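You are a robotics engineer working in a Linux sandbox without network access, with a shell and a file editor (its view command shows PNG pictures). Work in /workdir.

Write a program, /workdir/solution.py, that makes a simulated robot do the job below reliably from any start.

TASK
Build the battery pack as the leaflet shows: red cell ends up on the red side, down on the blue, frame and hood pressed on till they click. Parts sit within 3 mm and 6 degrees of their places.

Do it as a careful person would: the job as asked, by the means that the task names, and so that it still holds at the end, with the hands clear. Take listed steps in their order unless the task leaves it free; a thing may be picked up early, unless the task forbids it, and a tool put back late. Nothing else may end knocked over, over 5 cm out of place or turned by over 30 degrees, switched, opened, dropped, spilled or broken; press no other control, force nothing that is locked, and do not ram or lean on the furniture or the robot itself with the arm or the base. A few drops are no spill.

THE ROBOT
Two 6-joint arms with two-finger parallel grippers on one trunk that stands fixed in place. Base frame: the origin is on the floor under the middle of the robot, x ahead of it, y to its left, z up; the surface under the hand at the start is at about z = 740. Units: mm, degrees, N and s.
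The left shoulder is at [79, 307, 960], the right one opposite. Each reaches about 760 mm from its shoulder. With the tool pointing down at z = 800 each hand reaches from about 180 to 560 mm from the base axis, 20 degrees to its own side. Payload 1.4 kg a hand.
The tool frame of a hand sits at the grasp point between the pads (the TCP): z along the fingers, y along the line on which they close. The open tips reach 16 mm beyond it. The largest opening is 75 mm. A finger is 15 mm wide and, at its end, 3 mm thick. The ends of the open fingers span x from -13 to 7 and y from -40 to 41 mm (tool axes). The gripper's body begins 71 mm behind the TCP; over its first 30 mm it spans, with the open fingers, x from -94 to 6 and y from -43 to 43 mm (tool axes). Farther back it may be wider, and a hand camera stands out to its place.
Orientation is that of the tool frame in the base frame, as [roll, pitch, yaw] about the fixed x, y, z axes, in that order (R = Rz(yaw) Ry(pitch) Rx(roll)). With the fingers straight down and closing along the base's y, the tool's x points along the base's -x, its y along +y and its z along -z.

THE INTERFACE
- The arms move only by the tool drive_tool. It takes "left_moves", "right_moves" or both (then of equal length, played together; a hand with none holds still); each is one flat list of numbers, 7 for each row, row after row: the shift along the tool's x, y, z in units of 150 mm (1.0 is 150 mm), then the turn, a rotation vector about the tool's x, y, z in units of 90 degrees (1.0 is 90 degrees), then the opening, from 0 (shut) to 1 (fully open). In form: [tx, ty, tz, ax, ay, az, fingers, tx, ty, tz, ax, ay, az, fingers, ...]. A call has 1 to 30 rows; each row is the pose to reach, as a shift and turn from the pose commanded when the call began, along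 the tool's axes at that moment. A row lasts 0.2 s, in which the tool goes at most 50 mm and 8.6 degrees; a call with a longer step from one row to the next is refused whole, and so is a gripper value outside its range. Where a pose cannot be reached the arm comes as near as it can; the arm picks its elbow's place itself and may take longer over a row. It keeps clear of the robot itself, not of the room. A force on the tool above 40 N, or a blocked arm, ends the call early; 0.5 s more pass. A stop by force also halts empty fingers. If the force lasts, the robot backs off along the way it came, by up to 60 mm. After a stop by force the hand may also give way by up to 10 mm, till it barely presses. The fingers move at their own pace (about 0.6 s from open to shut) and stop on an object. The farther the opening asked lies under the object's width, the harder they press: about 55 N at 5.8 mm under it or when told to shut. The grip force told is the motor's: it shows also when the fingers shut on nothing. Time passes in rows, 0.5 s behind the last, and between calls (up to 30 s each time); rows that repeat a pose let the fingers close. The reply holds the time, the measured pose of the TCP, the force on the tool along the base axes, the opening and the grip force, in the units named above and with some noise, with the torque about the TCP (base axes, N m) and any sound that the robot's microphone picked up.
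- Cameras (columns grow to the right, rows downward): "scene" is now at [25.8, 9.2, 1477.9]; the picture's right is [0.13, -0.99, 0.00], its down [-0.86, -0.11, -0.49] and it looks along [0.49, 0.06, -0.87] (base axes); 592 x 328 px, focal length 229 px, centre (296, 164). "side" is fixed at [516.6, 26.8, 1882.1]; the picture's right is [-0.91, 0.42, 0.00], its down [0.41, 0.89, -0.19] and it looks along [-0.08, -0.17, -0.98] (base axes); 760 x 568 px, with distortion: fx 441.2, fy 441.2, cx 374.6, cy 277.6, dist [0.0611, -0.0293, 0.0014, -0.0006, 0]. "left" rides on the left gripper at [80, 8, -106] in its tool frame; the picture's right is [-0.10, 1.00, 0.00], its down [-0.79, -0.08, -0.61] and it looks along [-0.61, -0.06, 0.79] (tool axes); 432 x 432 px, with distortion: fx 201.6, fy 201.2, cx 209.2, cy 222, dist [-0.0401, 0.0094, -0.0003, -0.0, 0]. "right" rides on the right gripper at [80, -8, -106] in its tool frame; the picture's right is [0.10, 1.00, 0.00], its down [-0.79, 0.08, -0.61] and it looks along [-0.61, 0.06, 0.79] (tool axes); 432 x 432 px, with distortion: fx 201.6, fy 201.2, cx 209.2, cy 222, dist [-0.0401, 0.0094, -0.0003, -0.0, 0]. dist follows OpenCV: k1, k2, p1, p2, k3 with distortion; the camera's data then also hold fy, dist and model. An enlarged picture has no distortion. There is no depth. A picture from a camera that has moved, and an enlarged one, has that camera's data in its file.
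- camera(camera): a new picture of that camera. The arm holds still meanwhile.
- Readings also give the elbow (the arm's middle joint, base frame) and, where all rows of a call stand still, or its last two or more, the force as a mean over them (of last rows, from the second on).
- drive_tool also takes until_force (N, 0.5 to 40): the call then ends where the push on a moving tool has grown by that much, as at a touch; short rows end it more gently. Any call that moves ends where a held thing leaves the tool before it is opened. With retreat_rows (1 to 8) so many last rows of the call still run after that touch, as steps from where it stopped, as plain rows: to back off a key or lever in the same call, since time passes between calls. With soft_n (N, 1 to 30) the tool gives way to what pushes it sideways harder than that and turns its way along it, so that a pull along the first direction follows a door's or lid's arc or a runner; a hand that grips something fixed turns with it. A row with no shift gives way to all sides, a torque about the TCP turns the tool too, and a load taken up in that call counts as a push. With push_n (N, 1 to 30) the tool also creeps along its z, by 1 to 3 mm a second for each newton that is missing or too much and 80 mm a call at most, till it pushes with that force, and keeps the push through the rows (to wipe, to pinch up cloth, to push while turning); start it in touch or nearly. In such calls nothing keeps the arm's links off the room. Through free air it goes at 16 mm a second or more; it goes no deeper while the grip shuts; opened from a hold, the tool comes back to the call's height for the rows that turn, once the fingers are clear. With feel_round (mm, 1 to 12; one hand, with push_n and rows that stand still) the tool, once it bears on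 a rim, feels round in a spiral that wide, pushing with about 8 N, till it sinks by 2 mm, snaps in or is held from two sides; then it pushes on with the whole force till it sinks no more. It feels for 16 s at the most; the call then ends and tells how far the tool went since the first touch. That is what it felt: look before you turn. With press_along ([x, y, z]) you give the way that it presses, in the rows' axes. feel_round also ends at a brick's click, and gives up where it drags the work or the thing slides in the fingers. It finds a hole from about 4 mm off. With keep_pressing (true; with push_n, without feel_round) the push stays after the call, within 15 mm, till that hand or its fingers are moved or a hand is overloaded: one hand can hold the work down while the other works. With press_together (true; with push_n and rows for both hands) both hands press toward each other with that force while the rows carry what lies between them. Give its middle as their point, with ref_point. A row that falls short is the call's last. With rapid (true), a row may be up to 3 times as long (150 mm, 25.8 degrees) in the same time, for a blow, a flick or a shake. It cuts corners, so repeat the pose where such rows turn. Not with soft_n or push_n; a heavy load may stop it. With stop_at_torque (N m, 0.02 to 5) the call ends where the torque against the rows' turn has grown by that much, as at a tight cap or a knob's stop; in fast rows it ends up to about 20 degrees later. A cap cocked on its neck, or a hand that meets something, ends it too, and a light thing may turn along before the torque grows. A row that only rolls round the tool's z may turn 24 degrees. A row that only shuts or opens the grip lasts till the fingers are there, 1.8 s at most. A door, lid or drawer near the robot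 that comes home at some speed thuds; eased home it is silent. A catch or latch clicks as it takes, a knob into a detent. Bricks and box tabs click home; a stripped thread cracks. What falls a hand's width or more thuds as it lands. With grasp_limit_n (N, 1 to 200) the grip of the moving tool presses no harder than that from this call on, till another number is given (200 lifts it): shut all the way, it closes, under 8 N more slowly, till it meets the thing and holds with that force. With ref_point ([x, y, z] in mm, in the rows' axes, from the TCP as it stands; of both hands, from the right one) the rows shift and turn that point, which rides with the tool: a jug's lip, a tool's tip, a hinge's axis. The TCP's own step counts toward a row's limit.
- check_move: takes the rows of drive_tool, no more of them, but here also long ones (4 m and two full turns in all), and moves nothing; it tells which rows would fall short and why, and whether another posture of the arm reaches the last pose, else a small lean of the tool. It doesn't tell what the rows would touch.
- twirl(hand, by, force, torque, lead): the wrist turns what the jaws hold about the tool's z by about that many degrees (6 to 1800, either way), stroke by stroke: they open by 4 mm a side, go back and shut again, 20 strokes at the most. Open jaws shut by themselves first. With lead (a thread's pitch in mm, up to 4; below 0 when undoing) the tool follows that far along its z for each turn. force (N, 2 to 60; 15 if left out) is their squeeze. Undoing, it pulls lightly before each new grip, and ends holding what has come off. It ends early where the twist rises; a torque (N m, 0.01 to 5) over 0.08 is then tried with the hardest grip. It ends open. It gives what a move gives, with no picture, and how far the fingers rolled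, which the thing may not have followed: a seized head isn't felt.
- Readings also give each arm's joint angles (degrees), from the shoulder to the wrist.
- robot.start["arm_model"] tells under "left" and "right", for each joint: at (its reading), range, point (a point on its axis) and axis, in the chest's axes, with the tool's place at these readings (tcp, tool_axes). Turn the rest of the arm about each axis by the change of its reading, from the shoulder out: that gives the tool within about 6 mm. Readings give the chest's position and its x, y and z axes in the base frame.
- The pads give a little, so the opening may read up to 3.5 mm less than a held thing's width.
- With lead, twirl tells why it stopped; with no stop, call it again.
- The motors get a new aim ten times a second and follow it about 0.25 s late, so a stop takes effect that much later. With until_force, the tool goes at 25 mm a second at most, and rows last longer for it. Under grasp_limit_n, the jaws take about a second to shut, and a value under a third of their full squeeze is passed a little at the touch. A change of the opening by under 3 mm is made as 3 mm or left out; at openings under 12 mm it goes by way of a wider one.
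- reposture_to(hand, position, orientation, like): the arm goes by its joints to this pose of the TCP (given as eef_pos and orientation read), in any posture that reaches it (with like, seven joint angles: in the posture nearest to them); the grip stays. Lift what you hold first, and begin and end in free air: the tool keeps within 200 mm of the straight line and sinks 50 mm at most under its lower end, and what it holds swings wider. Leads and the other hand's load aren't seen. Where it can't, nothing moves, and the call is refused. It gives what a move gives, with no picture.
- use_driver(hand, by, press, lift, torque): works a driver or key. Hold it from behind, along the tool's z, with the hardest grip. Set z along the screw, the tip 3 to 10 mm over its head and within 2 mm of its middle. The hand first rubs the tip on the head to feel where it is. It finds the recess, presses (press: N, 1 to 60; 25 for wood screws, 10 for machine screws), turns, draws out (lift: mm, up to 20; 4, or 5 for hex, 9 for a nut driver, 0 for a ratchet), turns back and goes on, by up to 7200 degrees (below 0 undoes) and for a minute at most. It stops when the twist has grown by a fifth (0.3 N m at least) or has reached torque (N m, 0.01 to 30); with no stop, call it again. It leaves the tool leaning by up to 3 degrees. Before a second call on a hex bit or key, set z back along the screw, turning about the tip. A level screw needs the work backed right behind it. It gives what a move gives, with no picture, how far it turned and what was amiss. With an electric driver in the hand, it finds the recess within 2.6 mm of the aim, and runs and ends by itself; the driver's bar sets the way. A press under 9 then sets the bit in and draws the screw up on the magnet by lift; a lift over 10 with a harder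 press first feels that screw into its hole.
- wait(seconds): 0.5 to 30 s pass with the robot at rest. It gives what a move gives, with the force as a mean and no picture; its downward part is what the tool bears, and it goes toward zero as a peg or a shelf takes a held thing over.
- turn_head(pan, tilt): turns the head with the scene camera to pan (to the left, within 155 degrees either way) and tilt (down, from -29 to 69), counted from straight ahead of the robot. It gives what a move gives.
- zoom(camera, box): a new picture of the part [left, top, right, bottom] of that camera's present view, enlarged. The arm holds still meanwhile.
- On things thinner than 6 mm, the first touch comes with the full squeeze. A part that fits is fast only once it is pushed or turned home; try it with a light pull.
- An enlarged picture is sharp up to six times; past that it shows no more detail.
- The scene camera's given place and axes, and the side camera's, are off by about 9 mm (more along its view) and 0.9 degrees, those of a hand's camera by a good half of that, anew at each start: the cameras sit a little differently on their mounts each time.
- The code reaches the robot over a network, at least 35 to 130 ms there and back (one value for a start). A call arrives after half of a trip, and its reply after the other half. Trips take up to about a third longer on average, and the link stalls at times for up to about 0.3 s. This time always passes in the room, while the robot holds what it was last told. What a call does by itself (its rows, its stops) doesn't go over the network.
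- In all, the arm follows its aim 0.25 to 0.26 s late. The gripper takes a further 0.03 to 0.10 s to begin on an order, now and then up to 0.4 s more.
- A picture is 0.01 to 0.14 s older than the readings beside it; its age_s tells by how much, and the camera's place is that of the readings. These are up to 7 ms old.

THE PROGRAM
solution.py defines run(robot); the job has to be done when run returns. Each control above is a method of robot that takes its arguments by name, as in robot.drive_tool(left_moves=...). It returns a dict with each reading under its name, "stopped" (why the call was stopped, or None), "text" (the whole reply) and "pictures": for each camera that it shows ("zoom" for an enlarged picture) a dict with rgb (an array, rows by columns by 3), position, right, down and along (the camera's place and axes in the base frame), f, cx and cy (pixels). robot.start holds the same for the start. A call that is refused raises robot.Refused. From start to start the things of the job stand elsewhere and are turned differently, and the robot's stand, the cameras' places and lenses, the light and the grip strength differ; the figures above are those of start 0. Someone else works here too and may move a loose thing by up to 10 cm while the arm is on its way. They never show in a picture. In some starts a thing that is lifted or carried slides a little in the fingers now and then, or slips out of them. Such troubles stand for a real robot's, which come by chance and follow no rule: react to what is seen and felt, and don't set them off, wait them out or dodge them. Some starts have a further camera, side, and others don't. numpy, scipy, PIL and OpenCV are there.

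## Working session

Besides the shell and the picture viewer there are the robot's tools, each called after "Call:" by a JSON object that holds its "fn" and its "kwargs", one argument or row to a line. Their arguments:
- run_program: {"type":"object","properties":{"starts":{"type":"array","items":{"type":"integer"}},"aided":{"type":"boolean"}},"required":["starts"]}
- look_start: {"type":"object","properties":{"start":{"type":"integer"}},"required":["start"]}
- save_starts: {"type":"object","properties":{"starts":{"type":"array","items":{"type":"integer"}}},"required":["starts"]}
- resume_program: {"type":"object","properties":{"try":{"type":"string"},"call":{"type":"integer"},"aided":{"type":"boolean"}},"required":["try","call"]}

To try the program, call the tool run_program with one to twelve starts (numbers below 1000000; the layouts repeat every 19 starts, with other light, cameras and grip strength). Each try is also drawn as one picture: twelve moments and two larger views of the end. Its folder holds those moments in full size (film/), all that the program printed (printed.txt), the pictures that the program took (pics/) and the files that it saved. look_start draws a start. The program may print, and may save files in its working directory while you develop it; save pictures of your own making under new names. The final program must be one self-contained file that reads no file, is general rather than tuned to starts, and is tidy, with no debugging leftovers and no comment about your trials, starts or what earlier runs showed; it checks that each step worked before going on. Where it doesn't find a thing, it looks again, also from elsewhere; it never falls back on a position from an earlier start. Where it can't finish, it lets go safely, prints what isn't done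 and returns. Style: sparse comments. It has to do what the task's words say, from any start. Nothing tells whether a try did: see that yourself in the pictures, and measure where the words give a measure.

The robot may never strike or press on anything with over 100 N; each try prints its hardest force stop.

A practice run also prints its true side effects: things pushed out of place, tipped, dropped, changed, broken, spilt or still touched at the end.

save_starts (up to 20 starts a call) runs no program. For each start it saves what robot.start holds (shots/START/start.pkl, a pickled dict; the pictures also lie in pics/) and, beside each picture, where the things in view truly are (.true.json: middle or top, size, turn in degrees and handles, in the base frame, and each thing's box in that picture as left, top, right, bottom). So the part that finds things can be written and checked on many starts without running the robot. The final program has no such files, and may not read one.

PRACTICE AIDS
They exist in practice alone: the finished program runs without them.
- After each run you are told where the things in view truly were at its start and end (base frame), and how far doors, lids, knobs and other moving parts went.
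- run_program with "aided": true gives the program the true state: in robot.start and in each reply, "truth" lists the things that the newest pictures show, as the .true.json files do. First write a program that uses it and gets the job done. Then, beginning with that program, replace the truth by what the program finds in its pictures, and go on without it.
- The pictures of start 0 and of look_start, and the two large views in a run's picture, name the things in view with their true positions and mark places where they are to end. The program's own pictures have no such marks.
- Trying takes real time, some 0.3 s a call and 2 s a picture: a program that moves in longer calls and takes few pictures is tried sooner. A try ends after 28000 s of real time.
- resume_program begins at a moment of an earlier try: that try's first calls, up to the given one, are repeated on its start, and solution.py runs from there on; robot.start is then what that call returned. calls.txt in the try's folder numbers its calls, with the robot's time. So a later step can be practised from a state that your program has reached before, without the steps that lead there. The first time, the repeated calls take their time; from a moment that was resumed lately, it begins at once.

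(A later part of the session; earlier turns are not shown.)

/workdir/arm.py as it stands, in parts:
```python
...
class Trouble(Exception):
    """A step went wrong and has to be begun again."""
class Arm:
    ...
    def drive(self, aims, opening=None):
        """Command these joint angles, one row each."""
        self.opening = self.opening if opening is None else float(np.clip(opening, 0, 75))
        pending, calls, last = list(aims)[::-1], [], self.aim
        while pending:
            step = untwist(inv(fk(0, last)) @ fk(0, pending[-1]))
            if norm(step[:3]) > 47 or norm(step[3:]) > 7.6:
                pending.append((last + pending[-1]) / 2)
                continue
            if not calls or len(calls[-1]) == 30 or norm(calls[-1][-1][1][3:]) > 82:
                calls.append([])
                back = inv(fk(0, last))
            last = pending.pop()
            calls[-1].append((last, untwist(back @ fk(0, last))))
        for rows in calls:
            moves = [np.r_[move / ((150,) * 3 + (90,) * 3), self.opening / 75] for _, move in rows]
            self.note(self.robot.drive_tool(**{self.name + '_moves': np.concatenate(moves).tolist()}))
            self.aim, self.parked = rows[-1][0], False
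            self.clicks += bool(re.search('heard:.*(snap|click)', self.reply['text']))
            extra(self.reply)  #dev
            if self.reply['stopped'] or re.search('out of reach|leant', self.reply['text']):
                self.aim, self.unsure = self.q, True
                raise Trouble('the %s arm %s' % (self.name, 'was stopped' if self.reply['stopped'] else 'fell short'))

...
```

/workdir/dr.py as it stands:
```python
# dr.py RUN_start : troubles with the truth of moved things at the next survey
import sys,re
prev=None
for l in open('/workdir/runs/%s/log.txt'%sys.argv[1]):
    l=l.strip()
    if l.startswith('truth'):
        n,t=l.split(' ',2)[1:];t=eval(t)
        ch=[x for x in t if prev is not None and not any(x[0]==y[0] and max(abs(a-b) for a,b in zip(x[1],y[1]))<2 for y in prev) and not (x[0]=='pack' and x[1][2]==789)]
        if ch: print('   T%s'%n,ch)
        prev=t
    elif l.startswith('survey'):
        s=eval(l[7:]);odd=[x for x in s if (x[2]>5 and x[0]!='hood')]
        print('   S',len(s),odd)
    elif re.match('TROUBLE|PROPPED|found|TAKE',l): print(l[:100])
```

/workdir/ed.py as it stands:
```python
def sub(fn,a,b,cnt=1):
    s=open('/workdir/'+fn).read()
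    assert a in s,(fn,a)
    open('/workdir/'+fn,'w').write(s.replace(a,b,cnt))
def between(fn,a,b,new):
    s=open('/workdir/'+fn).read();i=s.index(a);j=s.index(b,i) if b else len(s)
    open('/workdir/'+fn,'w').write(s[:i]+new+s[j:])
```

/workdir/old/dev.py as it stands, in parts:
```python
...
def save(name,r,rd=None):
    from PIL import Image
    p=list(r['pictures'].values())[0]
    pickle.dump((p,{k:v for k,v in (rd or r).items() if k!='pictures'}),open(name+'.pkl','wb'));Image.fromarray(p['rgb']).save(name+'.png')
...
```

```bash
cd /workdir; for s in 291 297 298; do echo == $s; grep -n -E "reposture_to|turn_head" runs/073_start$s/calls.txt | cut -d: -f2 | tr '\n' ';'; echo; done; cat lg; cat pm.py; grep -h -B3 -A1 "was stopped" runs/072_*/log.txt runs/068_*/log.txt runs/067_*/log.txt runs/065_*/log.txt runs/064_*/log.txt runs/053_*/log.txt | cut -c1-260 | head -80
```

```text
== 291
1 1.3 s reposture_to;2 2.7 s reposture_to;3 3.9 s turn_head;110 200.1 s reposture_to;113 208.6 s turn_head;250 444.6 s reposture_to;288 514.5 s reposture_to;304 553.5 s reposture_to;429 777.6 s turn_head;508 905.9 s reposture_to;
== 297
1 1.5 s reposture_to;2 3.5 s reposture_to;3 4.7 s turn_head;247 445.9 s reposture_to;250 455.7 s turn_head;267 491.8 s turn_head;497 955.7 s turn_head;
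== 298
1 1.5 s reposture_to;2 3.4 s reposture_to;3 4.6 s turn_head;225 356.8 s reposture_to;228 366.0 s turn_head;352 574.5 s reposture_to;355 582.5 s turn_head;440 733.5 s reposture_to;
#!/bin/bash
# lg RUN [from-pattern] : compact log
f=$(ls -d /workdir/runs/$1* | tail -1)/log.txt
if [ -n "$2" ]; then sed -n "/$2/,\$p" $f; else cat $f; fi | grep -v "${V:-offset\|  chi \|  mv \|LAG}" | sed 's/  */ /g;s/\[ /[/g' | cut -c1-170
# pm.py RUN_start OUT cols scale callA callB | call list : montage of the pictures taken in these calls
import sys,glob,os
from PIL import Image,ImageDraw
d='runs/'+sys.argv[1];calls=[l.split() for l in open(d+'/calls.txt')]
pc=[int(c[0]) for c in calls if c[3] in('zoom','camera')]
fs=sorted([f for f in glob.glob(d+'/pics/*.png') if not os.path.basename(f).startswith('000_')],key=lambda f:int(os.path.basename(f).split('_')[0]))
print(len(pc),len(fs));m=dict(zip(pc,fs))
a=list(map(int,sys.argv[5:]));want=[c for c in pc if a[0]<=c<=a[1]] if len(a)==2 else a
cols,sc=int(sys.argv[3]),float(sys.argv[4]);ims=[]
for c in want:
    i=Image.open(m[c]).convert('RGB');i=i.resize((int(i.width*sc),int(i.height*sc)),Image.LANCZOS).rotate(180);ImageDraw.Draw(i).text((3,3),str(c),fill='yellow');ims.append(i)
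w=max(i.width for i in ims);h=max(i.height for i in ims);M=Image.new('RGB',(w*cols,h*-(-len(ims)//cols)))
for k,i in enumerate(ims): M.paste(i,(k%cols*w,k//cols*h))
M.save(sys.argv[2])
   servo [ 1.51 -0.15  0.59] 0.78
  gripped 20.90 21.80
  TEXT 760.80 stopped in row 15 (left hand): the held thing left the tool; the commanded pose is now the measured one
TROUBLE the left arm was stopped [760.8] 
    mv l dq [-0.   -2.98 -2.76  5.74 -0.   -0.  ] err [ 0.07  0.32  0.05 -0.01  0.08  0.1 ] lag [-0.04 -1.   -0.29  0.18 -0.13 -0.08]
--
   servo [-1.08  0.44 -0.62] 0.22
  gripped 10.60 12
  TEXT 590.30 stopped in row 11 (right hand): the held thing left the tool; the commanded pose is now the measured one
TROUBLE the right arm was stopped [590.3] 
    mv r dq [-0.   -2.87 -2.6   5.47  0.    0.  ] err [-0.03  0.44  0.06  0.16  0.01  0.04] lag [ 0.09 -1.08 -0.35  0.18 -0.06 -0.08]
--
      offset [ 0.25 -0.08  0.04 -0.23  0.36 -0.31  1.39  0.55 -3.94] at [708.65 105.03 774.47] left [-0.01  0.    0.01  0.02  0.11 -0.  ]
INSERT plus q [-26.75  58.57  69.48 -13.5    2.94   0.83] [404.9]
  TEXT 407.60 stopped in row 10 (left hand): the held thing left the tool; the commanded pose is now the measured one
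TROUBLE the left arm was stopped [407.6] 
    mv l dq [ 0.   -1.72 -3.79  5.51 -0.   -0.  ] err [ 0.05  0.68  0.26 -0.14  0.03  0.03] lag [-0.1  -1.14 -0.45  0.44 -0.1  -0.01]
--
      offset [-0.54 -0.24  0.64  3.66 -0.05 -2.22 14.65  3.21 -4.13] at [779.48 -75.62 808.9 ] left [-0.07 -0.03  0.24  0.05 -0.04  0.12]
  TEXT 679.50 heard: thud
  TEXT 679.50 stopped in row 23 (right hand): the held thing left the tool; the commanded pose is now the measured one
TROUBLE the right arm was stopped [679.5] 
    mv r dq [-0.04 -1.26  1.74 -0.48 -0.03 -0.02] err [ 0.07 -0.03 -0.02  0.15 -0.03 -0.01] lag [-0.01 -0.62  0.25 -0.54 -0.09 -0.06]
--
      offset [-0.27  0.28  0.13  0.05 -2.22 -1.34  0.48 -4.12  1.35] at [360.14 363.58 786.53] left [-0.02  0.    0.01  0.    0.    0.  ]
INSERT plus q [-20.76  49.57  69.73  20.26  -0.4   -1.17] [351.9]
  TEXT 354.50 stopped in row 10 (left hand): the held thing left the tool; the commanded pose is now the measured one
TROUBLE the left arm was stopped [354.5] 
  TEXT 359.00 heard: thud
--
   servo [1.58 0.27 0.8 ] 0.73
  gripped 10.60 12
  TEXT 723.60 stopped in row 11 (right hand): the held thing left the tool; the commanded pose is now the measured one
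TROUBLE the right arm was stopped [723.6] 
    mv r dq [ 0.   -4.24 -1.3   5.54  0.    0.  ] err [-0.    0.24 -0.15  0.17  0.04  0.01] lag [-0.02 -0.83 -0.43  0.18 -0.05 -0.04]
--
   servo [ 0.37 -1.24  1.24] 0.36
  gripped 19.70 21
  TEXT 206.40 stopped in row 8 (left hand): the held thing left the tool; the commanded pose is now the measured one
TROUBLE the left arm was stopped [206.4] 
    mv l dq [-0.   -4.66 -2.53  7.19 -0.   -0.  ] err [ 0.08  0.02  0.21 -0.44  0.05  0.03] lag [-0.2  -0.81 -0.66  0.86 -0.18 -0.11]
--
   servo [ 0.32  0.9  -0.54] 0.49
  gripped 43.20 44.00
  TEXT 734.70 stopped in row 8 (right hand): the held thing left the tool; the commanded pose is now the measured one
TROUBLE the right arm was stopped [734.7] 
    mv r dq [ 0.24  2.92 -5.71  2.78  0.02  0.24] err [ 0.09 -0.39 -0.47  0.23  0.05  0.01] lag [ 0.1   0.34  0.34 -0.2  -0.04  0.3 ]
--
   servo [0.84 0.46 0.38] 0.65
  gripped 19.50 21
  TEXT 91.80 stopped in row 10 (right hand): the held thing left the tool; the commanded pose is now the measured one
TROUBLE the right arm was stopped [91.8] 
    mv r dq [ 0.   -2.31 -2.91  5.22  0.    0.  ] err [-0.05  0.33  0.51 -0.24 -0.07 -0.04] lag [ 0.1  -0.99 -0.84  0.84  0.02  0.  ]
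--
   servo [-0.12  0.47  0.14] 0.25
  gripped 19.70 21
  TEXT 203.10 stopped in row 11 (left hand): the held thing left the tool; the commanded pose is now the measured one
TROUBLE the left arm was stopped [203.1] 
    mv l dq [ 0.   -4.41 -2.79  7.2   0.   -0.  ] err [-0.01  0.18 -0.11  0.53  0.07  0.02] lag [-0.07 -0.73 -0.19 -0.02 -0.13 -0.08]
--
   servo [0.59 1.06 0.69] 0.40
  gripped 19.80 21
  TEXT 139.00 stopped in row 13 (left hand): the held thing left the tool; the commanded pose is now the measured one
TROUBLE the left arm was stopped [139.0] 
    mv l dq [ 0.   -3.7  -1.7   5.41  0.    0.  ] err [-0.07  0.34  0.15 -0.08  0.04  0.03] lag [-0.01 -0.9  -0.63  0.51 -0.02 -0.02]
--
   servo [ 0.02 -0.58 -0.17] 0.16
  gripped 19.40 21
  TEXT 155.40 stopped in row 12 (left hand): the held thing left the tool; the commanded pose is now the measured one
TROUBLE the left arm was stopped [155.4] 
    mv l dq [ 0.   -4.29 -2.54  6.83  0.    0.  ] err [-0.05  0.03 -0.02  0.29  0.03  0.04] lag [ 0.02 -0.83 -0.27  0.07  0.02  0.  ]
--
      offset [-0.37  0.13  0.02  0.88 -1.54 -2.48  4.51  0.54  0.59] at [412.85 201.88 786.01] left [-0.07  0.    0.04  0.01 -0.   -0.  ]
INSERT plus q [-21.53  48.95  70.82  19.8   -1.47  -1.69] [379.7]
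  TEXT 381.10 stopped in row 4 (left hand): the held thing left the tool; the commanded pose is now the measured one
TROUBLE the left arm was stopped [381.1] 
    mv l dq [ 0.   -3.85 -3.81  7.66  0.    0.  ] err [-0.06 -0.07 -0.32  0.69 -0.07 -0.01] lag [ 0.01 -0.59 -0.36 -0.15  0.04 -0.02]
--
   servo [-2.35  0.51 -0.87] 0.87
  gripped 43.40 44.00
```

```bash
cd /workdir; for a in "291 100 112" "297 238 249" "298 215 227" "298 343 354"; do set -- $a; echo == $1; sed -n "$2,$3p" runs/073_start$1/calls.txt | tr '\n' ';'; echo; done; python3 pm.py 073_start291 /tmp/a.png 6 .45 96 112; python3 pm.py 073_start297 /tmp/b.png 6 .45 234 249;  python3 pm.py 073_start298 /tmp/c.png 6 .45 211 227; python3 pm.py 073_start298 /tmp/d.png 6 .45 338 354; python3 - <<'E'
from PIL import Image
ims=[Image.open('/tmp/%s.png'%k) for k in 'abcd']
M=Image.new('RGB',(max(i.width for i in ims),sum(i.height+6 for i in ims)),'white');y=0
for i in ims: M.paste(i,(0,y)); y+=i.height+6
M.save('/tmp/m.png');print(M.size)
E
```

```text
== 291
100 184.5 s drive_tool;101 184.6 s zoom;102 187.1 s drive_tool;103 187.1 s zoom;104 190.2 s drive_tool;105 190.2 s zoom;106 191.9 s drive_tool;107 194.8 s drive_tool;108 196.3 s drive_tool;109 199.3 s drive_tool;110 200.1 s reposture_to;111 206.6 s drive_tool;112 207.6 s drive_tool;
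== 297
238 429.5 s zoom;239 432.9 s drive_tool;240 433.0 s zoom;241 434.7 s drive_tool;242 438.5 s drive_tool;243 438.7 s zoom;244 440.2 s drive_tool;245 441.9 s drive_tool;246 445.0 s drive_tool;247 445.9 s reposture_to;248 451.1 s drive_tool;249 454.5 s drive_tool;
== 298
215 341.2 s drive_tool;216 341.2 s zoom;217 344.1 s drive_tool;218 344.1 s zoom;219 345.8 s drive_tool;220 349.6 s drive_tool;221 349.6 s zoom;222 351.6 s drive_tool;223 353.1 s drive_tool;224 356.1 s drive_tool;225 356.8 s reposture_to;226 361.8 s drive_tool;227 365.0 s drive_tool;
== 298
343 560.2 s zoom;344 563.1 s drive_tool;345 563.1 s zoom;346 564.8 s drive_tool;347 564.8 s zoom;348 566.5 s drive_tool;349 569.1 s drive_tool;350 570.7 s drive_tool;351 573.8 s drive_tool;352 574.5 s reposture_to;353 578.5 s drive_tool;354 581.4 s drive_tool;
212 212
248 248
226 226
226 226
(1164, 800)
```

View /tmp/m.png

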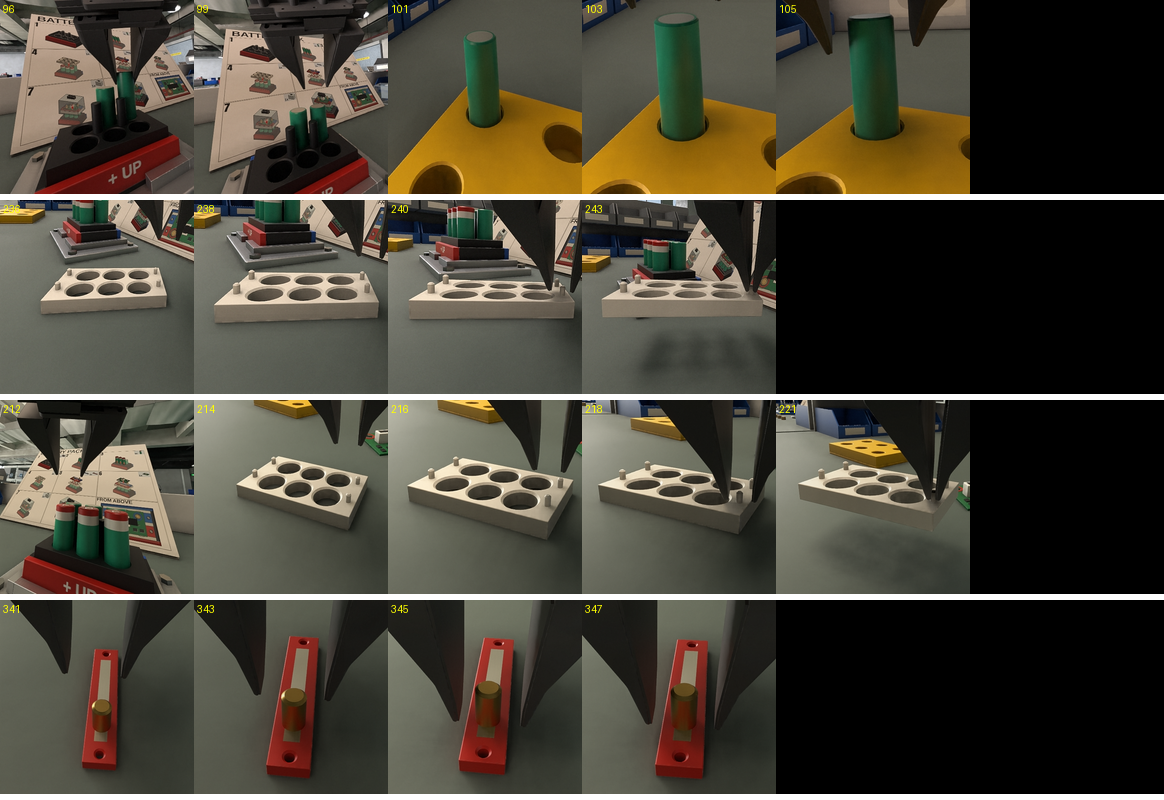

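```bash
cd /workdir; grep -n "was stopped" *.py | grep -v "^solution\|^e[0-9_]\|^x" ; cat build.py; python3 - <<'E'
from ed import *
sub('arm.py',"""raise Trouble('the %s arm %s' % (self.name, 'was stopped' if self.reply['stopped'] else 'fell short'))""","""raise Trouble('%s arm: %s' % (self.name, self.reply['stopped'] or 'it fell short'))""")
E
python3 build.py dev; grep -n "it fell short" solution.py
```

```text
arm.py:89:                raise Trouble('the %s arm %s' % (self.name, 'was stopped' if self.reply['stopped'] else 'fell short'))
import sys,re
final=len(sys.argv)>1 and sys.argv[1]=='final'
out=[]
for m in 'kin vis parts survey plan arm eyes job'.split():
    lines=open(f'/workdir/{m}.py').read().split('\n')
    lines=[l for l in lines if not re.match(r'from \w+ import \*  #dev',l) and not (final and l.endswith('#dev'))]
    out.append('\n'.join(lines).strip('\n'))
    if m=='kin' and not final: out.append("import sys,glob;sys.path.insert(0,'/workdir')\nfrom trace_ import *\nimport traceback;FLIP=STOP=SKIP=FROM=ONLY=HIDE=LIFTED=0;DROP={};DROPPED=[];DROPAT=(.3,.8);PLAN={}\n"+';'.join(sys.argv[2:])+"\nglobals().update(PLAN.get(int(os.getcwd().split('start')[-1]),{}) if 'start' in os.getcwd() else {})")
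open('/workdir/solution.py','w').write('\n\n\n'.join(out)+'\n')
1427:                raise Trouble('%s arm: %s' % (self.name, self.reply['stopped'] or 'it fell short'))
```

Call:
{"fn": "run_program", "kwargs": {
  "starts": [300,301,302,303,304,305,306,307,308,309,310,311]
}}

```text
start 300: the program ran to its end; ended at 895 s after 505 calls; force stops 0; side effects: none; picture: runs/074_start300/film.png
truly, at the start (base frame, mm): green pack cell middle [671.0, 223.0, 775.0], turned -95.0 degrees; green pack cell middle [615.0, 352.0, 775.0], turned -135.0 degrees; green pack cell middle [359.0, 362.0, 775.0], turned 93.0 degrees; green pack cell middle [526.0, 289.0, 779.0], turned -98.0 degrees; green pack cell middle [483.0, 345.0, 779.0], turned -98.0 degrees; green pack cell middle [540.0, 388.0, 779.0], turned -98.0 degrees; red bus bar middle [414.0, -347.0, 754.0], turned -61.0 degrees; blue bus bar middle [394.0, -82.0, 754.0], turned -5.0 degrees; green circuit board middle [489.0, 135.0, 749.0], turned -141.0 degrees; white spacer frame middle [535.0, -107.0, 749.0], turned -142.0 degrees; clear pack hood middle [553.0, -250.0, 773.0], turned -48.0 degrees; thing middle [569.0, -545.0, 779.0], turned -90.0 degrees; yellow cell holder middle [508.0, 342.0, 751.0], turned -98.0 degrees; thing middle [571.0, 665.0, 778.0], turned -90.0 degrees
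truly, at the end (base frame, mm): green pack cell middle [616.0, 34.0, 789.0], turned -101.0 degrees; green pack cell middle [617.0, 60.0, 789.0], turned -167.0 degrees; green pack cell middle [616.0, 86.0, 789.0], turned 34.0 degrees; green pack cell middle [643.0, 60.0, 789.0], turned -123.0 degrees; green pack cell middle [642.0, 34.0, 789.0], turned -146.0 degrees; green pack cell middle [642.0, 86.0, 789.0], turned -121.0 degrees; red bus bar middle [616.0, 60.0, 838.0], turned -90.0 degrees; blue bus bar middle [642.0, 60.0, 838.0], turned -90.0 degrees; green circuit board middle [628.0, 60.0, 842.0], turned -90.0 degrees; white spacer frame middle [629.0, 60.0, 822.0], turned -90.0 degrees; clear pack hood middle [629.0, 60.0, 824.0], turned 90.0 degrees
The pack is built.

start 301: the program ran to its end; ended at 999 s after 554 calls; force stops 0; side effects: none; picture: runs/074_start301/film.png
truly, at the start (base frame, mm): green pack cell middle [399.0, 304.0, 775.0], turned -75.0 degrees; green pack cell middle [427.0, 19.0, 775.0], turned 3.0 degrees; green pack cell middle [450.0, -63.0, 775.0], turned -168.0 degrees; green pack cell middle [618.0, 187.0, 779.0], turned -67.0 degrees; green pack cell middle [552.0, 213.0, 779.0], turned -67.0 degrees; green pack cell middle [578.0, 279.0, 779.0], turned -67.0 degrees; red bus bar middle [437.0, -468.0, 754.0], turned 68.0 degrees; blue bus bar middle [398.0, -294.0, 754.0], turned 86.0 degrees; green circuit board middle [314.0, -45.0, 749.0], turned 83.0 degrees; white spacer frame middle [534.0, -278.0, 749.0], turned -86.0 degrees; clear pack hood middle [663.0, -275.0, 773.0], turned 9.0 degrees; thing middle [521.0, 565.0, 778.0], turned -90.0 degrees; thing middle [519.0, -645.0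, 779.0], turned -90.0 degrees; thing middle [627.0, 565.0, 778.0], turned -90.0 degrees; yellow cell holder middle [575.0, 223.0, 751.0], turned -67.0 degrees
truly, at the end (base frame, mm): green pack cell middle [567.0, -40.0, 789.0], turned -104.0 degrees; green pack cell middle [567.0, -66.0, 789.0], turned -16.0 degrees; green pack cell middle [568.0, -14.0, 789.0], turned -167.0 degrees; green pack cell middle [594.0, -66.0, 789.0], turned -106.0 degrees; green pack cell middle [593.0, -40.0, 789.0], turned -85.0 degrees; green pack cell middle [594.0, -14.0, 789.0], turned -105.0 degrees; red bus bar middle [567.0, -40.0, 838.0], turned -91.0 degrees; blue bus bar middle [594.0, -40.0, 838.0], turned -90.0 degrees; green circuit board middle [581.0, -41.0, 842.0], turned -90.0 degrees; white spacer frame middle [580.0, -40.0, 822.0], turned -91.0 degrees; clear pack hood middle [580.0, -40.0, 824.0], turned 89.0 degrees
The pack is built.

start 302: the program ran to its end; ended at 849 s after 485 calls; force stops 0; side effects: none; picture: runs/074_start302/film.png
truly, at the start (base frame, mm): green pack cell middle [520.0, 97.0, 775.0], turned -70.0 degrees; green pack cell middle [518.0, 197.0, 775.0], turned -157.0 degrees; green pack cell middle [540.0, -17.0, 775.0], turned -53.0 degrees; green pack cell middle [582.0, 299.0, 779.0], turned -75.0 degrees; green pack cell middle [521.0, 334.0, 779.0], turned -75.0 degrees; green pack cell middle [556.0, 395.0, 779.0], turned -75.0 degrees; red bus bar middle [404.0, -360.0, 754.0], turned -142.0 degrees; blue bus bar middle [495.0, -65.0, 754.0], turned 9.0 degrees; green circuit board middle [437.0, 41.0, 749.0], turned -104.0 degrees; white spacer frame middle [416.0, -208.0, 749.0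], turned -7.0 degrees; clear pack hood middle [652.0, -211.0, 773.0], turned -111.0 degrees; yellow cell holder middle [545.0, 341.0, 751.0], turned -75.0 degrees; thing middle [569.0, -545.0, 779.0], turned -90.0 degrees; thing middle [571.0, 665.0, 778.0], turned -90.0 degrees
truly, at the end (base frame, mm): green pack cell middle [617.0, 60.0, 789.0], turned -72.0 degrees; green pack cell middle [617.0, 34.0, 789.0], turned -169.0 degrees; green pack cell middle [617.0, 86.0, 789.0], turned -43.0 degrees; green pack cell middle [643.0, 35.0, 789.0], turned -84.0 degrees; green pack cell middle [642.0, 60.0, 789.0], turned -104.0 degrees; green pack cell middle [643.0, 86.0, 789.0], turned -102.0 degrees; red bus bar middle [616.0, 60.0, 838.0], turned -90.0 degrees; blue bus bar middle [642.0, 60.0, 838.0], turned -90.0 degrees; green circuit board middle [630.0, 60.0, 842.0], turned -90.0 degrees; white spacer frame middle [629.0, 60.0, 822.0], turned 90.0 degrees; clear pack hood middle [629.0, 60.0, 824.0], turned 89.0 degrees
The pack is built.

start 303: the program ran to its end; ended at 1042 s after 581 calls; force stops 0; side effects: none; picture: runs/074_start303/film.png
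truly, at the start (base frame, mm): green pack cell middle [517.0, 149.0, 775.0], turned 120.0 degrees; green pack cell middle [606.0, 273.0, 775.0], turned -102.0 degrees; green pack cell middle [410.0, 202.0, 775.0], turned -2.0 degrees; green pack cell middle [484.0, 305.0, 779.0], turned -69.0 degrees; green pack cell middle [419.0, 334.0, 779.0], turned -69.0 degrees; green pack cell middle [448.0, 399.0, 779.0], turned -69.0 degrees; red bus bar middle [560.0, -198.0, 754.0], turned -32.0 degrees; blue bus bar middle [467.0, 69.0, 754.0], turned 79.0 degrees; green circuit board middle [375.0, 55.0, 749.0], turned 120.0 degrees; white spacer frame middle [368.0, -119.0, 749.0], turned -165.0 degrees; clear pack hood middle [668.0, -365.0, 773.0], turned -34.0 degrees; yellow cell holder middle [443.0, 343.0, 751.0], turned -69.0 degrees; pack base middle [630.0, 60.0, 781.0], turned -90.0 degrees; thing middle [571.0, 665.0, 778.0], turned -90.0 degrees
truly, at the end (base frame, mm): green pack cell middle [617.0, 34.0, 789.0], turned 90.0 degrees; green pack cell middle [616.0, 60.0, 789.0], turned -123.0 degrees; green pack cell middle [617.0, 86.0, 789.0], turned -12.0 degrees; green pack cell middle [643.0, 60.0, 789.0], turned -101.0 degrees; green pack cell middle [643.0, 34.0, 789.0], turned -88.0 degrees; green pack cell middle [643.0, 86.0, 789.0], turned -135.0 degrees; red bus bar middle [617.0, 60.0, 838.0], turned -90.0 degrees; blue bus bar middle [643.0, 60.0, 838.0], turned -89.0 degrees; green circuit board middle [631.0, 60.0, 842.0], turned -90.0 degrees; white spacer frame middle [630.0, 60.0, 822.0], turned -90.0 degrees; clear pack hood middle [630.0, 60.0, 824.0], turned 90.0 degrees
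Setback: left arm: stopped in row 15 (left hand): the held thing left the tool; the commanded pose is now the measured one
The pack is built.

start 304: the program ran to its end; ended at 976 s after 557 calls; force stops 0; side effects: none; picture: runs/074_start304/film.png
truly, at the start (base frame, mm): green pack cell middle [613.0, 86.0, 775.0], turned -39.0 degrees; green pack cell middle [519.0, 355.0, 775.0], turned -179.0 degrees; green pack cell middle [417.0, -35.0, 775.0], turned 68.0 degrees; green pack cell middle [500.0, 143.0, 779.0], turned -95.0 degrees; green pack cell middle [454.0, 197.0, 779.0], turned -95.0 degrees; green pack cell middle [508.0, 242.0, 779.0], turned -95.0 degrees; red bus bar middle [463.0, -233.0, 754.0], turned -24.0 degrees; blue bus bar middle [423.0, -150.0, 754.0], turned -162.0 degrees; green circuit board middle [425.0, -397.0, 749.0], turned 97.0 degrees; white spacer frame middle [318.0, 59.0, 749.0], turned -158.0 degrees; clear pack hood middle [553.0, -473.0, 773.0], turned 1.0 degrees; thing middle [521.0, 565.0, 778.0], turned -90.0 degrees; yellow cell holder middle [479.0, 195.0, 751.0], turned -95.0 degrees; pack base middle [580.0, -40.0, 781.0], turned -90.0 degrees; thing middle [627.0, 565.0, 778.0], turned -90.0 degrees
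truly, at the end (base frame, mm): green pack cell middle [567.0, -66.0, 789.0], turned -49.0 degrees; green pack cell middle [567.0, -40.0, 789.0], turned 146.0 degrees; green pack cell middle [567.0, -14.0, 789.0], turned 57.0 degrees; green pack cell middle [593.0, -40.0, 789.0], turned -101.0 degrees; green pack cell middle [593.0, -66.0, 789.0], turned -116.0 degrees; green pack cell middle [593.0, -14.0, 789.0], turned -114.0 degrees; red bus bar middle [566.0, -39.0, 838.0], turned -90.0 degrees; blue bus bar middle [592.0, -39.0, 838.0], turned -90.0 degrees; green circuit board middle [579.0, -40.0, 842.0], turned -90.0 degrees; white spacer frame middle [580.0, -40.0, 822.0], turned -90.0 degrees; clear pack hood middle [580.0, -40.0, 824.0], turned 90.0 degrees
Setback: the frame is not where it was
The pack is built.

start 305: the program ran to its end; ended at 931 s after 553 calls; force stops 0; side effects: none; picture: runs/074_start305/film.png
truly, at the start (base frame, mm): green pack cell middle [473.0, 95.0, 775.0], turned -139.0 degrees; green pack cell middle [627.0, 187.0, 775.0], turned -171.0 degrees; green pack cell middle [333.0, -35.0, 775.0], turned 83.0 degrees; green pack cell middle [441.0, 266.0, 779.0], turned -70.0 degrees; green pack cell middle [377.0, 296.0, 779.0], turned -70.0 degrees; green pack cell middle [407.0, 360.0, 779.0], turned -70.0 degrees; red bus bar middle [471.0, -81.0, 754.0], turned -29.0 degrees; blue bus bar middle [641.0, -379.0, 754.0], turned 163.0 degrees; green circuit board middle [579.0, -251.0, 749.0], turned -173.0 degrees; white spacer frame middle [264.0, -144.0, 749.0], turned 89.0 degrees; clear pack hood middle [449.0, -201.0, 773.0], turned 154.0 degrees; yellow cell holder middle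 [401.0, 304.0, 751.0], turned -70.0 degrees; pack base middle [580.0, 10.0, 781.0], turned -90.0 degrees; thing middle [519.0, -595.0, 779.0], turned -90.0 degrees
truly, at the end (base frame, mm): green pack cell middle [567.0, 11.0, 789.0], turned -140.0 degrees; green pack cell middle [567.0, -15.0, 789.0], turned 169.0 degrees; green pack cell middle [567.0, 37.0, 789.0], turned 103.0 degrees; green pack cell middle [593.0, 11.0, 789.0], turned -111.0 degrees; green pack cell middle [593.0, 37.0, 789.0], turned -101.0 degrees; green pack cell middle [593.0, -16.0, 789.0], turned -91.0 degrees; red bus bar middle [567.0, 11.0, 838.0], turned -90.0 degrees; blue bus bar middle [592.0, 11.0, 838.0], turned -90.0 degrees; green circuit board middle [580.0, 10.0, 842.0], turned -91.0 degrees; white spacer frame middle [580.0, 10.0, 822.0], turned 90.0 degrees; clear pack hood middle [580.0, 10.0, 824.0], turned 91.0 degrees
Setback: right arm: stopped in row 15 (right hand): the held thing left the tool; the commanded pose is now the measured one
Setback: the circuit board is not where it was
The pack is built.

start 306: the program ran to its end; ended at 921 s after 479 calls; force stops 0; side effects: none; picture: runs/074_start306/film.png
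truly, at the start (base frame, mm): green pack cell middle [457.0, 298.0, 775.0], turned -2.0 degrees; green pack cell middle [441.0, 24.0, 775.0], turned 162.0 degrees; green pack cell middle [647.0, 108.0, 775.0], turned -110.0 degrees; green pack cell middle [485.0, 140.0, 779.0], turned -90.0 degrees; green pack cell middle [435.0, 190.0, 779.0], turned -90.0 degrees; green pack cell middle [485.0, 240.0, 779.0], turned -90.0 degrees; red bus bar middle [444.0, -323.0, 754.0], turned -161.0 degrees; blue bus bar middle [453.0, -153.0, 754.0], turned 105.0 degrees; green circuit board middle [355.0, -200.0, 749.0], turned 82.0 degrees; white spacer frame middle [495.0, -516.0, 749.0], turned 145.0 degrees; clear pack hood middle [224.0, -263.0, 773.0], turned 104.0 degrees; thing middle [521.0, 515.0, 778.0], turned -90.0 degrees; yellow cell holder middle [460.0, 190.0, 751.0], turned -90.0 degrees; pack base middle [580.0, -90.0, 781.0], turned -90.0 degrees; thing middle [627.0, 515.0, 778.0], turned -90.0 degrees; thing middle [521.0, 725.0, 778.0], turned -90.0 degrees
truly, at the end (base frame, mm): green pack cell middle [567.0, -64.0, 789.0], turned -42.0 degrees; green pack cell middle [567.0, -90.0, 789.0], turned 142.0 degrees; green pack cell middle [567.0, -116.0, 789.0], turned -130.0 degrees; green pack cell middle [593.0, -90.0, 789.0], turned -106.0 degrees; green pack cell middle [593.0, -116.0, 789.0], turned -119.0 degrees; green pack cell middle [593.0, -64.0, 789.0], turned -141.0 degrees; red bus bar middle [566.0, -90.0, 838.0], turned -90.0 degrees; blue bus bar middle [592.0, -90.0, 838.0], turned -90.0 degrees; green circuit board middle [579.0, -90.0, 842.0], turned -90.0 degrees; white spacer frame middle [580.0, -90.0, 822.0], turned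 -90.0 degrees; clear pack hood middle [580.0, -90.0, 824.0], turned 91.0 degrees
The pack is built.

start 307: the program ran to its end; ended at 797 s after 438 calls; force stops 0; side effects: none; picture: runs/074_start307/film.png
truly, at the start (base frame, mm): green pack cell middle [499.0, 214.0, 775.0], turned 6.0 degrees; green pack cell middle [372.0, -6.0, 775.0], turned -160.0 degrees; green pack cell middle [476.0, -236.0, 775.0], turned -111.0 degrees; green pack cell middle [592.0, 28.0, 779.0], turned -115.0 degrees; green pack cell middle [568.0, 95.0, 779.0], turned -115.0 degrees; green pack cell middle [634.0, 119.0, 779.0], turned -115.0 degrees; red bus bar middle [412.0, -177.0, 754.0], turned -172.0 degrees; blue bus bar middle [553.0, -192.0, 754.0], turned -72.0 degrees; green circuit board middle [499.0, -58.0, 749.0], turned -93.0 degrees; white spacer frame middle [509.0, -333.0, 749.0], turned -179.0 degrees; clear pack hood middle [475.0, -476.0, 773.0], turned 87.0 degrees; thing middle [571.0, 465.0, 778.0], turned -90.0 degrees; pack base middle [630.0, -140.0, 781.0], turned -90.0 degrees; thing middle [571.0, 675.0, 778.0], turned -90.0 degrees; thing middle [677.0, 465.0, 778.0], turned -90.0 degrees
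truly, at the end (base frame, mm): green pack cell middle [617.0, -114.0, 789.0], turned -24.0 degrees; green pack cell middle [617.0, -140.0, 789.0], turned 180.0 degrees; green pack cell middle [617.0, -166.0, 789.0], turned -111.0 degrees; green pack cell middle [643.0, -141.0, 789.0], turned -124.0 degrees; green pack cell middle [643.0, -167.0, 789.0], turned -146.0 degrees; green pack cell middle [643.0, -114.0, 789.0], turned -136.0 degrees; red bus bar middle [616.0, -141.0, 838.0], turned -90.0 degrees; blue bus bar middle [643.0, -141.0, 838.0], turned -90.0 degrees; green circuit board middle [629.0, -142.0, 842.0], turned -90.0 degrees; white spacer frame middle [630.0, -140.0, 822.0], turned -90.0 degrees; clear pack hood middle [630.0, -140.0, 824.0], turned 91.0 degrees
The pack is built.

start 308: the program ran to its end; ended at 1017 s after 573 calls; force stops 0; side effects: none; picture: runs/074_start308/film.png
truly, at the start (base frame, mm): green pack cell middle [529.0, 118.0, 775.0], turned -177.0 degrees; green pack cell middle [581.0, 427.0, 775.0], turned 128.0 degrees; green pack cell middle [412.0, 242.0, 775.0], turned 25.0 degrees; green pack cell middle [558.0, 258.0, 779.0], turned -98.0 degrees; green pack cell middle [515.0, 315.0, 779.0], turned -98.0 degrees; green pack cell middle [572.0, 357.0, 779.0], turned -98.0 degrees; red bus bar middle [674.0, -107.0, 754.0], turned 80.0 degrees; blue bus bar middle [335.0, -342.0, 754.0], turned 143.0 degrees; green circuit board middle [502.0, 27.0, 749.0], turned 95.0 degrees; white spacer frame middle [399.0, 108.0, 749.0], turned 55.0 degrees; clear pack hood middle [784.0, -212.0, 773.0], turned -161.0 degrees; yellow cell holder middle [540.0, 311.0, 751.0], turned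 -98.0 degrees; pack base middle [630.0, 60.0, 781.0], turned -90.0 degrees; thing middle [571.0, 665.0, 778.0], turned -90.0 degrees
truly, at the end (base frame, mm): green pack cell middle [617.0, 60.0, 789.0], turned -176.0 degrees; green pack cell middle [617.0, 34.0, 789.0], turned 87.0 degrees; green pack cell middle [616.0, 86.0, 789.0], turned 11.0 degrees; green pack cell middle [643.0, 86.0, 789.0], turned -104.0 degrees; green pack cell middle [643.0, 60.0, 789.0], turned -124.0 degrees; green pack cell middle [642.0, 35.0, 789.0], turned -127.0 degrees; red bus bar middle [616.0, 61.0, 838.0], turned -89.0 degrees; blue bus bar middle [642.0, 61.0, 838.0], turned -90.0 degrees; green circuit board middle [629.0, 61.0, 842.0], turned -90.0 degrees; white spacer frame middle [629.0, 60.0, 822.0], turned 90.0 degrees; clear pack hood middle [629.0, 60.0, 824.0], turned 90.0 degrees
The pack is built.

start 309: the program ran to its end; ended at 857 s after 485 calls; force stops 0; side effects: none; picture: runs/074_start309/film.png
truly, at the start (base frame, mm): green pack cell middle [463.0, 456.0, 775.0], turned 21.0 degrees; green pack cell middle [570.0, 77.0, 775.0], turned -16.0 degrees; green pack cell middle [488.0, 143.0, 775.0], turned 130.0 degrees; green pack cell middle [597.0, 266.0, 779.0], turned -103.0 degrees; green pack cell middle [560.0, 326.0, 779.0], turned -103.0 degrees; green pack cell middle [620.0, 364.0, 779.0], turned -103.0 degrees; red bus bar middle [656.0, -124.0, 754.0], turned 67.0 degrees; blue bus bar middle [531.0, -228.0, 754.0], turned -130.0 degrees; green circuit board middle [420.0, 47.0, 749.0], turned -117.0 degrees; white spacer frame middle [445.0, -90.0, 749.0], turned -160.0 degrees; clear pack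 hood middle [372.0, -341.0, 773.0], turned -20.0 degrees; yellow cell holder middle [584.0, 320.0, 751.0], turned -103.0 degrees
truly, at the end (base frame, mm): green pack cell middle [667.0, 86.0, 789.0], turned -14.0 degrees; green pack cell middle [667.0, 60.0, 789.0], turned -27.0 degrees; green pack cell middle [666.0, 34.0, 789.0], turned 121.0 degrees; green pack cell middle [693.0, 86.0, 789.0], turned -124.0 degrees; green pack cell middle [693.0, 60.0, 789.0], turned -123.0 degrees; green pack cell middle [693.0, 34.0, 789.0], turned -152.0 degrees; red bus bar middle [666.0, 60.0, 838.0], turned -90.0 degrees; blue bus bar middle [692.0, 61.0, 838.0], turned -90.0 degrees; green circuit board middle [678.0, 61.0, 842.0], turned -90.0 degrees; white spacer frame middle [679.0, 60.0, 822.0], turned -90.0 degrees; clear pack hood middle [679.0, 60.0, 824.0], turned 89.0 degrees
The pack is built.

start 310: the program ran to its end; ended at 919 s after 519 calls; force stops 0; side effects: none; picture: runs/074_start310/film.png
truly, at the start (base frame, mm): green pack cell middle [573.0, 174.0, 775.0], turned 70.0 degrees; green pack cell middle [441.0, 166.0, 775.0], turned 174.0 degrees; green pack cell middle [390.0, 401.0, 775.0], turned -165.0 degrees; green pack cell middle [544.0, 307.0, 779.0], turned -102.0 degrees; green pack cell middle [506.0, 366.0, 779.0], turned -102.0 degrees; green pack cell middle [565.0, 404.0, 779.0], turned -102.0 degrees; red bus bar middle [464.0, 36.0, 754.0], turned -171.0 degrees; blue bus bar middle [348.0, -388.0, 754.0], turned -91.0 degrees; green circuit board middle [630.0, -274.0, 749.0], turned -55.0 degrees; white spacer frame middle [507.0, -224.0, 749.0], turned 141.0 degrees; clear pack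 hood middle [759.0, -329.0, 773.0], turned 21.0 degrees; thing middle [569.0, -545.0, 779.0], turned -90.0 degrees; yellow cell holder middle [530.0, 361.0, 751.0], turned -102.0 degrees; thing middle [571.0, 665.0, 778.0], turned -90.0 degrees
truly, at the end (base frame, mm): green pack cell middle [617.0, 60.0, 789.0], turned 70.0 degrees; green pack cell middle [616.0, 34.0, 789.0], turned 165.0 degrees; green pack cell middle [617.0, 86.0, 789.0], turned 155.0 degrees; green pack cell middle [643.0, 60.0, 789.0], turned -132.0 degrees; green pack cell middle [643.0, 34.0, 789.0], turned -130.0 degrees; green pack cell middle [643.0, 86.0, 789.0], turned -147.0 degrees; red bus bar middle [617.0, 61.0, 838.0], turned -90.0 degrees; blue bus bar middle [643.0, 61.0, 838.0], turned -90.0 degrees; green circuit board middle [630.0, 61.0, 842.0], turned -90.0 degrees; white spacer frame middle [630.0, 60.0, 822.0], turned 90.0 degrees; clear pack hood middle [630.0, 60.0, 824.0], turned 90.0 degrees
Setback: left arm: stopped in row 12 (left hand): the held thing left the tool; the commanded pose is now the measured one
The pack is built.

start 311: the program ran to its end; ended at 1017 s after 567 calls; force stops 0; side effects: none; picture: runs/074_start311/film.png
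truly, at the start (base frame, mm): green pack cell middle [486.0, 36.0, 775.0], turned 20.0 degrees; green pack cell middle [431.0, 24.0, 775.0], turned 10.0 degrees; green pack cell middle [564.0, 316.0, 775.0], turned 80.0 degrees; green pack cell middle [623.0, 168.0, 779.0], turned -58.0 degrees; green pack cell middle [554.0, 183.0, 779.0], turned -58.0 degrees; green pack cell middle [570.0, 252.0, 779.0], turned -58.0 degrees; red bus bar middle [519.0, -330.0, 754.0], turned 56.0 degrees; blue bus bar middle [433.0, -454.0, 754.0], turned 179.0 degrees; green circuit board middle [471.0, -101.0, 749.0], turned -126.0 degrees; white spacer frame middle [572.0, -203.0, 749.0], turned -5.0 degrees; clear pack hood middle [777.0, -327.0, 773.0], turned 22.0 degrees; thing middle [571.0, 565.0, 778.0], turned -90.0 degrees; pack base middle [630.0, -40.0, 781.0], turned -90.0 degrees
truly, at the end (base frame, mm): green pack cell middle [617.0, -14.0, 789.0], turned 11.0 degrees; green pack cell middle [617.0, -66.0, 789.0], turned -9.0 degrees; green pack cell middle [617.0, -40.0, 789.0], turned 52.0 degrees; green pack cell middle [643.0, -66.0, 789.0], turned -79.0 degrees; green pack cell middle [642.0, -41.0, 789.0], turned -85.0 degrees; green pack cell middle [642.0, -14.0, 789.0], turned -86.0 degrees; red bus bar middle [616.0, -40.0, 838.0], turned -90.0 degrees; blue bus bar middle [642.0, -40.0, 838.0], turned -90.0 degrees; green circuit board middle [629.0, -41.0, 842.0], turned -90.0 degrees; white spacer frame middle [629.0, -40.0, 822.0], turned 90.0 degrees; clear pack hood middle [629.0, -40.0, 824.0], turned 90.0 degrees
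The pack is built.
```

```bash
cd /workdir; for s in 303 304 305 310; do echo == $s; python3 dr.py 074_start$s 2>&1 | cut -c1-220 | head -14; done
```

```text
== 303
   S 12 []
TAKE minus left final q [ 19.95  17.51 139.44 -23.32  14.83  13.5 ] cost 4.24 [66.6]
TROUBLE left arm: stopped in row 15 (left hand): the held thing left the tool; the commanded pose is
   S 12 [('minus', [652, 380, 751], 89)]
TAKE minus left final q [ -1.91  21.45 133.96 -22.93  -8.67  -8.2 ] cost 4.36 [114.3]
TAKE minus left final q [  7.82  10.44 150.09 -28.48   6.03   5.  ] cost 4.80 [172.2]
TAKE minus left stage q [  3.45  67.18  53.63  30.36 -22.56 -34.87] cost 23.20 [222.1]
TAKE minus left final q [ 55.32  57.43  80.74  63.84  14.2  -31.26] cost 6.43 [266.8]
TAKE plus left final q [-2.89 42.01 95.78 -1.78 -1.92 -2.17] cost 3.44 [312.8]
TAKE plus left final q [-22.05  31.77 113.58  -7.14 -15.1  -16.26] cost 3.76 [359.7]
TAKE plus left final q [-16.93  12.21 141.39 -13.33  -4.44  -5.33] cost 3.55 [405.8]
TAKE frame left final q [-41.35  49.76  89.45   8.21  31.34  39.32] cost 3.39 [448.6]
TAKE blue left stage q [-26.24  50.6   79.38  42.92  14.34  63.43] cost 16.67 [538.6]
TAKE blue left final q [-21.86  35.06 124.83 -22.88  23.82  23.42] cost 3.83 [592.0]
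== 304
   S 12 []
TAKE minus right final q [45.28 56.92 71.72 -0.41  4.23  3.17] cost 4.09 [67.9]
TAKE minus right final q [50.63 60.42 65.73  1.83  0.4   0.52] cost 4.24 [110.2]
TAKE minus left final q [ -3.91  27.7  123.74 -19.33   4.61   3.99] cost 4.01 [150.9]
TAKE plus left final q [  7.66  30.32 120.11 -18.36  -1.7   -1.61] cost 3.80 [218.3]
TAKE plus left final q [-19.98  51.45  83.88  -7.19  -0.07   0.11] cost 4.22 [268.9]
TAKE plus right final q [ 34.26  28.3  117.84  -6.16  -3.89  -4.23] cost 3.24 [313.2]
TAKE frame left final q [-21.06  26.99 131.77  -3.09  37.8   53.68] cost 3.94 [367.6]
TROUBLE the frame is not where it was [390.7]
   S 6 []
TAKE frame left final q [-34.07  21.58 143.59 -17.18  31.86  40.35] cost 3.87 [403.8]
TAKE blue right final q [ 34.04  31.59 124.73   2.4   39.47  58.65] cost 3.99 [519.6]
TAKE red right final q [  0.15  38.49 109.    21.28 -38.72 -72.67] cost 4.38 [582.5]
TAKE board right stage q [-18.09  43.28  97.07  37.7    3.73  65.1 ] cost 16.03 [650.5]
== 305
   S 12 []
TAKE minus left final q [-10.69  16.18 137.51 -15.85 -14.22 -15.18] cost 4.05 [67.4]
TAKE minus left final q [ 15.93  13.03 146.36 -24.43  18.95  18.03] cost 4.43 [134.0]
TAKE minus left final q [ -0.6    6.35 148.9  -15.3   -0.36  -0.49] cost 3.99 [186.1]
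TAKE plus left final q [-24.85  30.91 114.14  -5.11   3.36   3.9 ] cost 3.16 [241.7]
TAKE plus left final q [-11.53  50.51  81.01   4.3   -0.98  -1.18] cost 3.60 [289.6]
TAKE plus left final q [-49.69  25.82 122.53  -8.36   0.11   0.32] cost 3.02 [329.9]
TAKE frame left final q [-56.9   36.52 123.31 -26.01  14.53  13.37] cost 5.87 [379.8]
TAKE blue right final q [ 0.29 55.55 80.91 13.09 39.24 47.  ] cost 3.90 [481.4]
TAKE red left final q [-50.92  54.43  81.22  13.96 -33.46 -43.07] cost 3.96 [552.8]
TAKE board right final q [13.22 72.69 41.6  71.39 37.73 99.31] cost 11.32 [615.3]
TROUBLE right arm: stopped in row 15 (right hand): the held thing left the tool; the commanded pose 
   S 3 [('board', [584, -119, 755], 12)]
TAKE board right stage q [ 14.26  64.69  55.38  40.37 -18.56 -12.87] cost 21.15 [668.9]
== 310
   S 12 []
TAKE minus left final q [  7.41  26.97 129.25 -28.28  -2.02  -1.62] cost 4.11 [66.6]
TROUBLE left arm: stopped in row 12 (left hand): the held thing left the tool; the commanded pose is
   S 12 []
TAKE minus left final q [ -1.75  32.19 120.11 -23.9   -9.15  -7.4 ] cost 4.13 [111.3]
TAKE minus left final q [  7.92  27.   130.   -29.09  -1.58  -1.35] cost 4.34 [168.3]
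TAKE minus left final q [  9.81  38.21 106.92 -12.85  -7.47  -6.96] cost 3.81 [209.3]
TAKE plus left final q [-12.27  40.11 100.01  -3.86   5.28   5.65] cost 3.52 [261.2]
TAKE plus left final q [-18.32  20.19 138.42 -26.49   1.15   1.24] cost 3.97 [300.2]
TAKE plus left final q [ 15.93  11.   144.44 -15.39  -2.67  -3.07] cost 3.78 [354.1]
TAKE frame right final q [ -8.76  51.61  88.65  21.24 -49.67 -65.99] cost 5.37 [398.1]
TAKE blue right final q [-38.83  26.58 145.3  -18.34 -46.67 -55.44] cost 9.07 [502.8]
TAKE red left final q [-20.9   48.67  94.85   7.93  40.4   49.8 ] cost 4.04 [581.7]
TAKE board right final q [ -4.83  57.4   84.93  -7.09 -29.88 -26.62] cost 17.69 [643.2]
```

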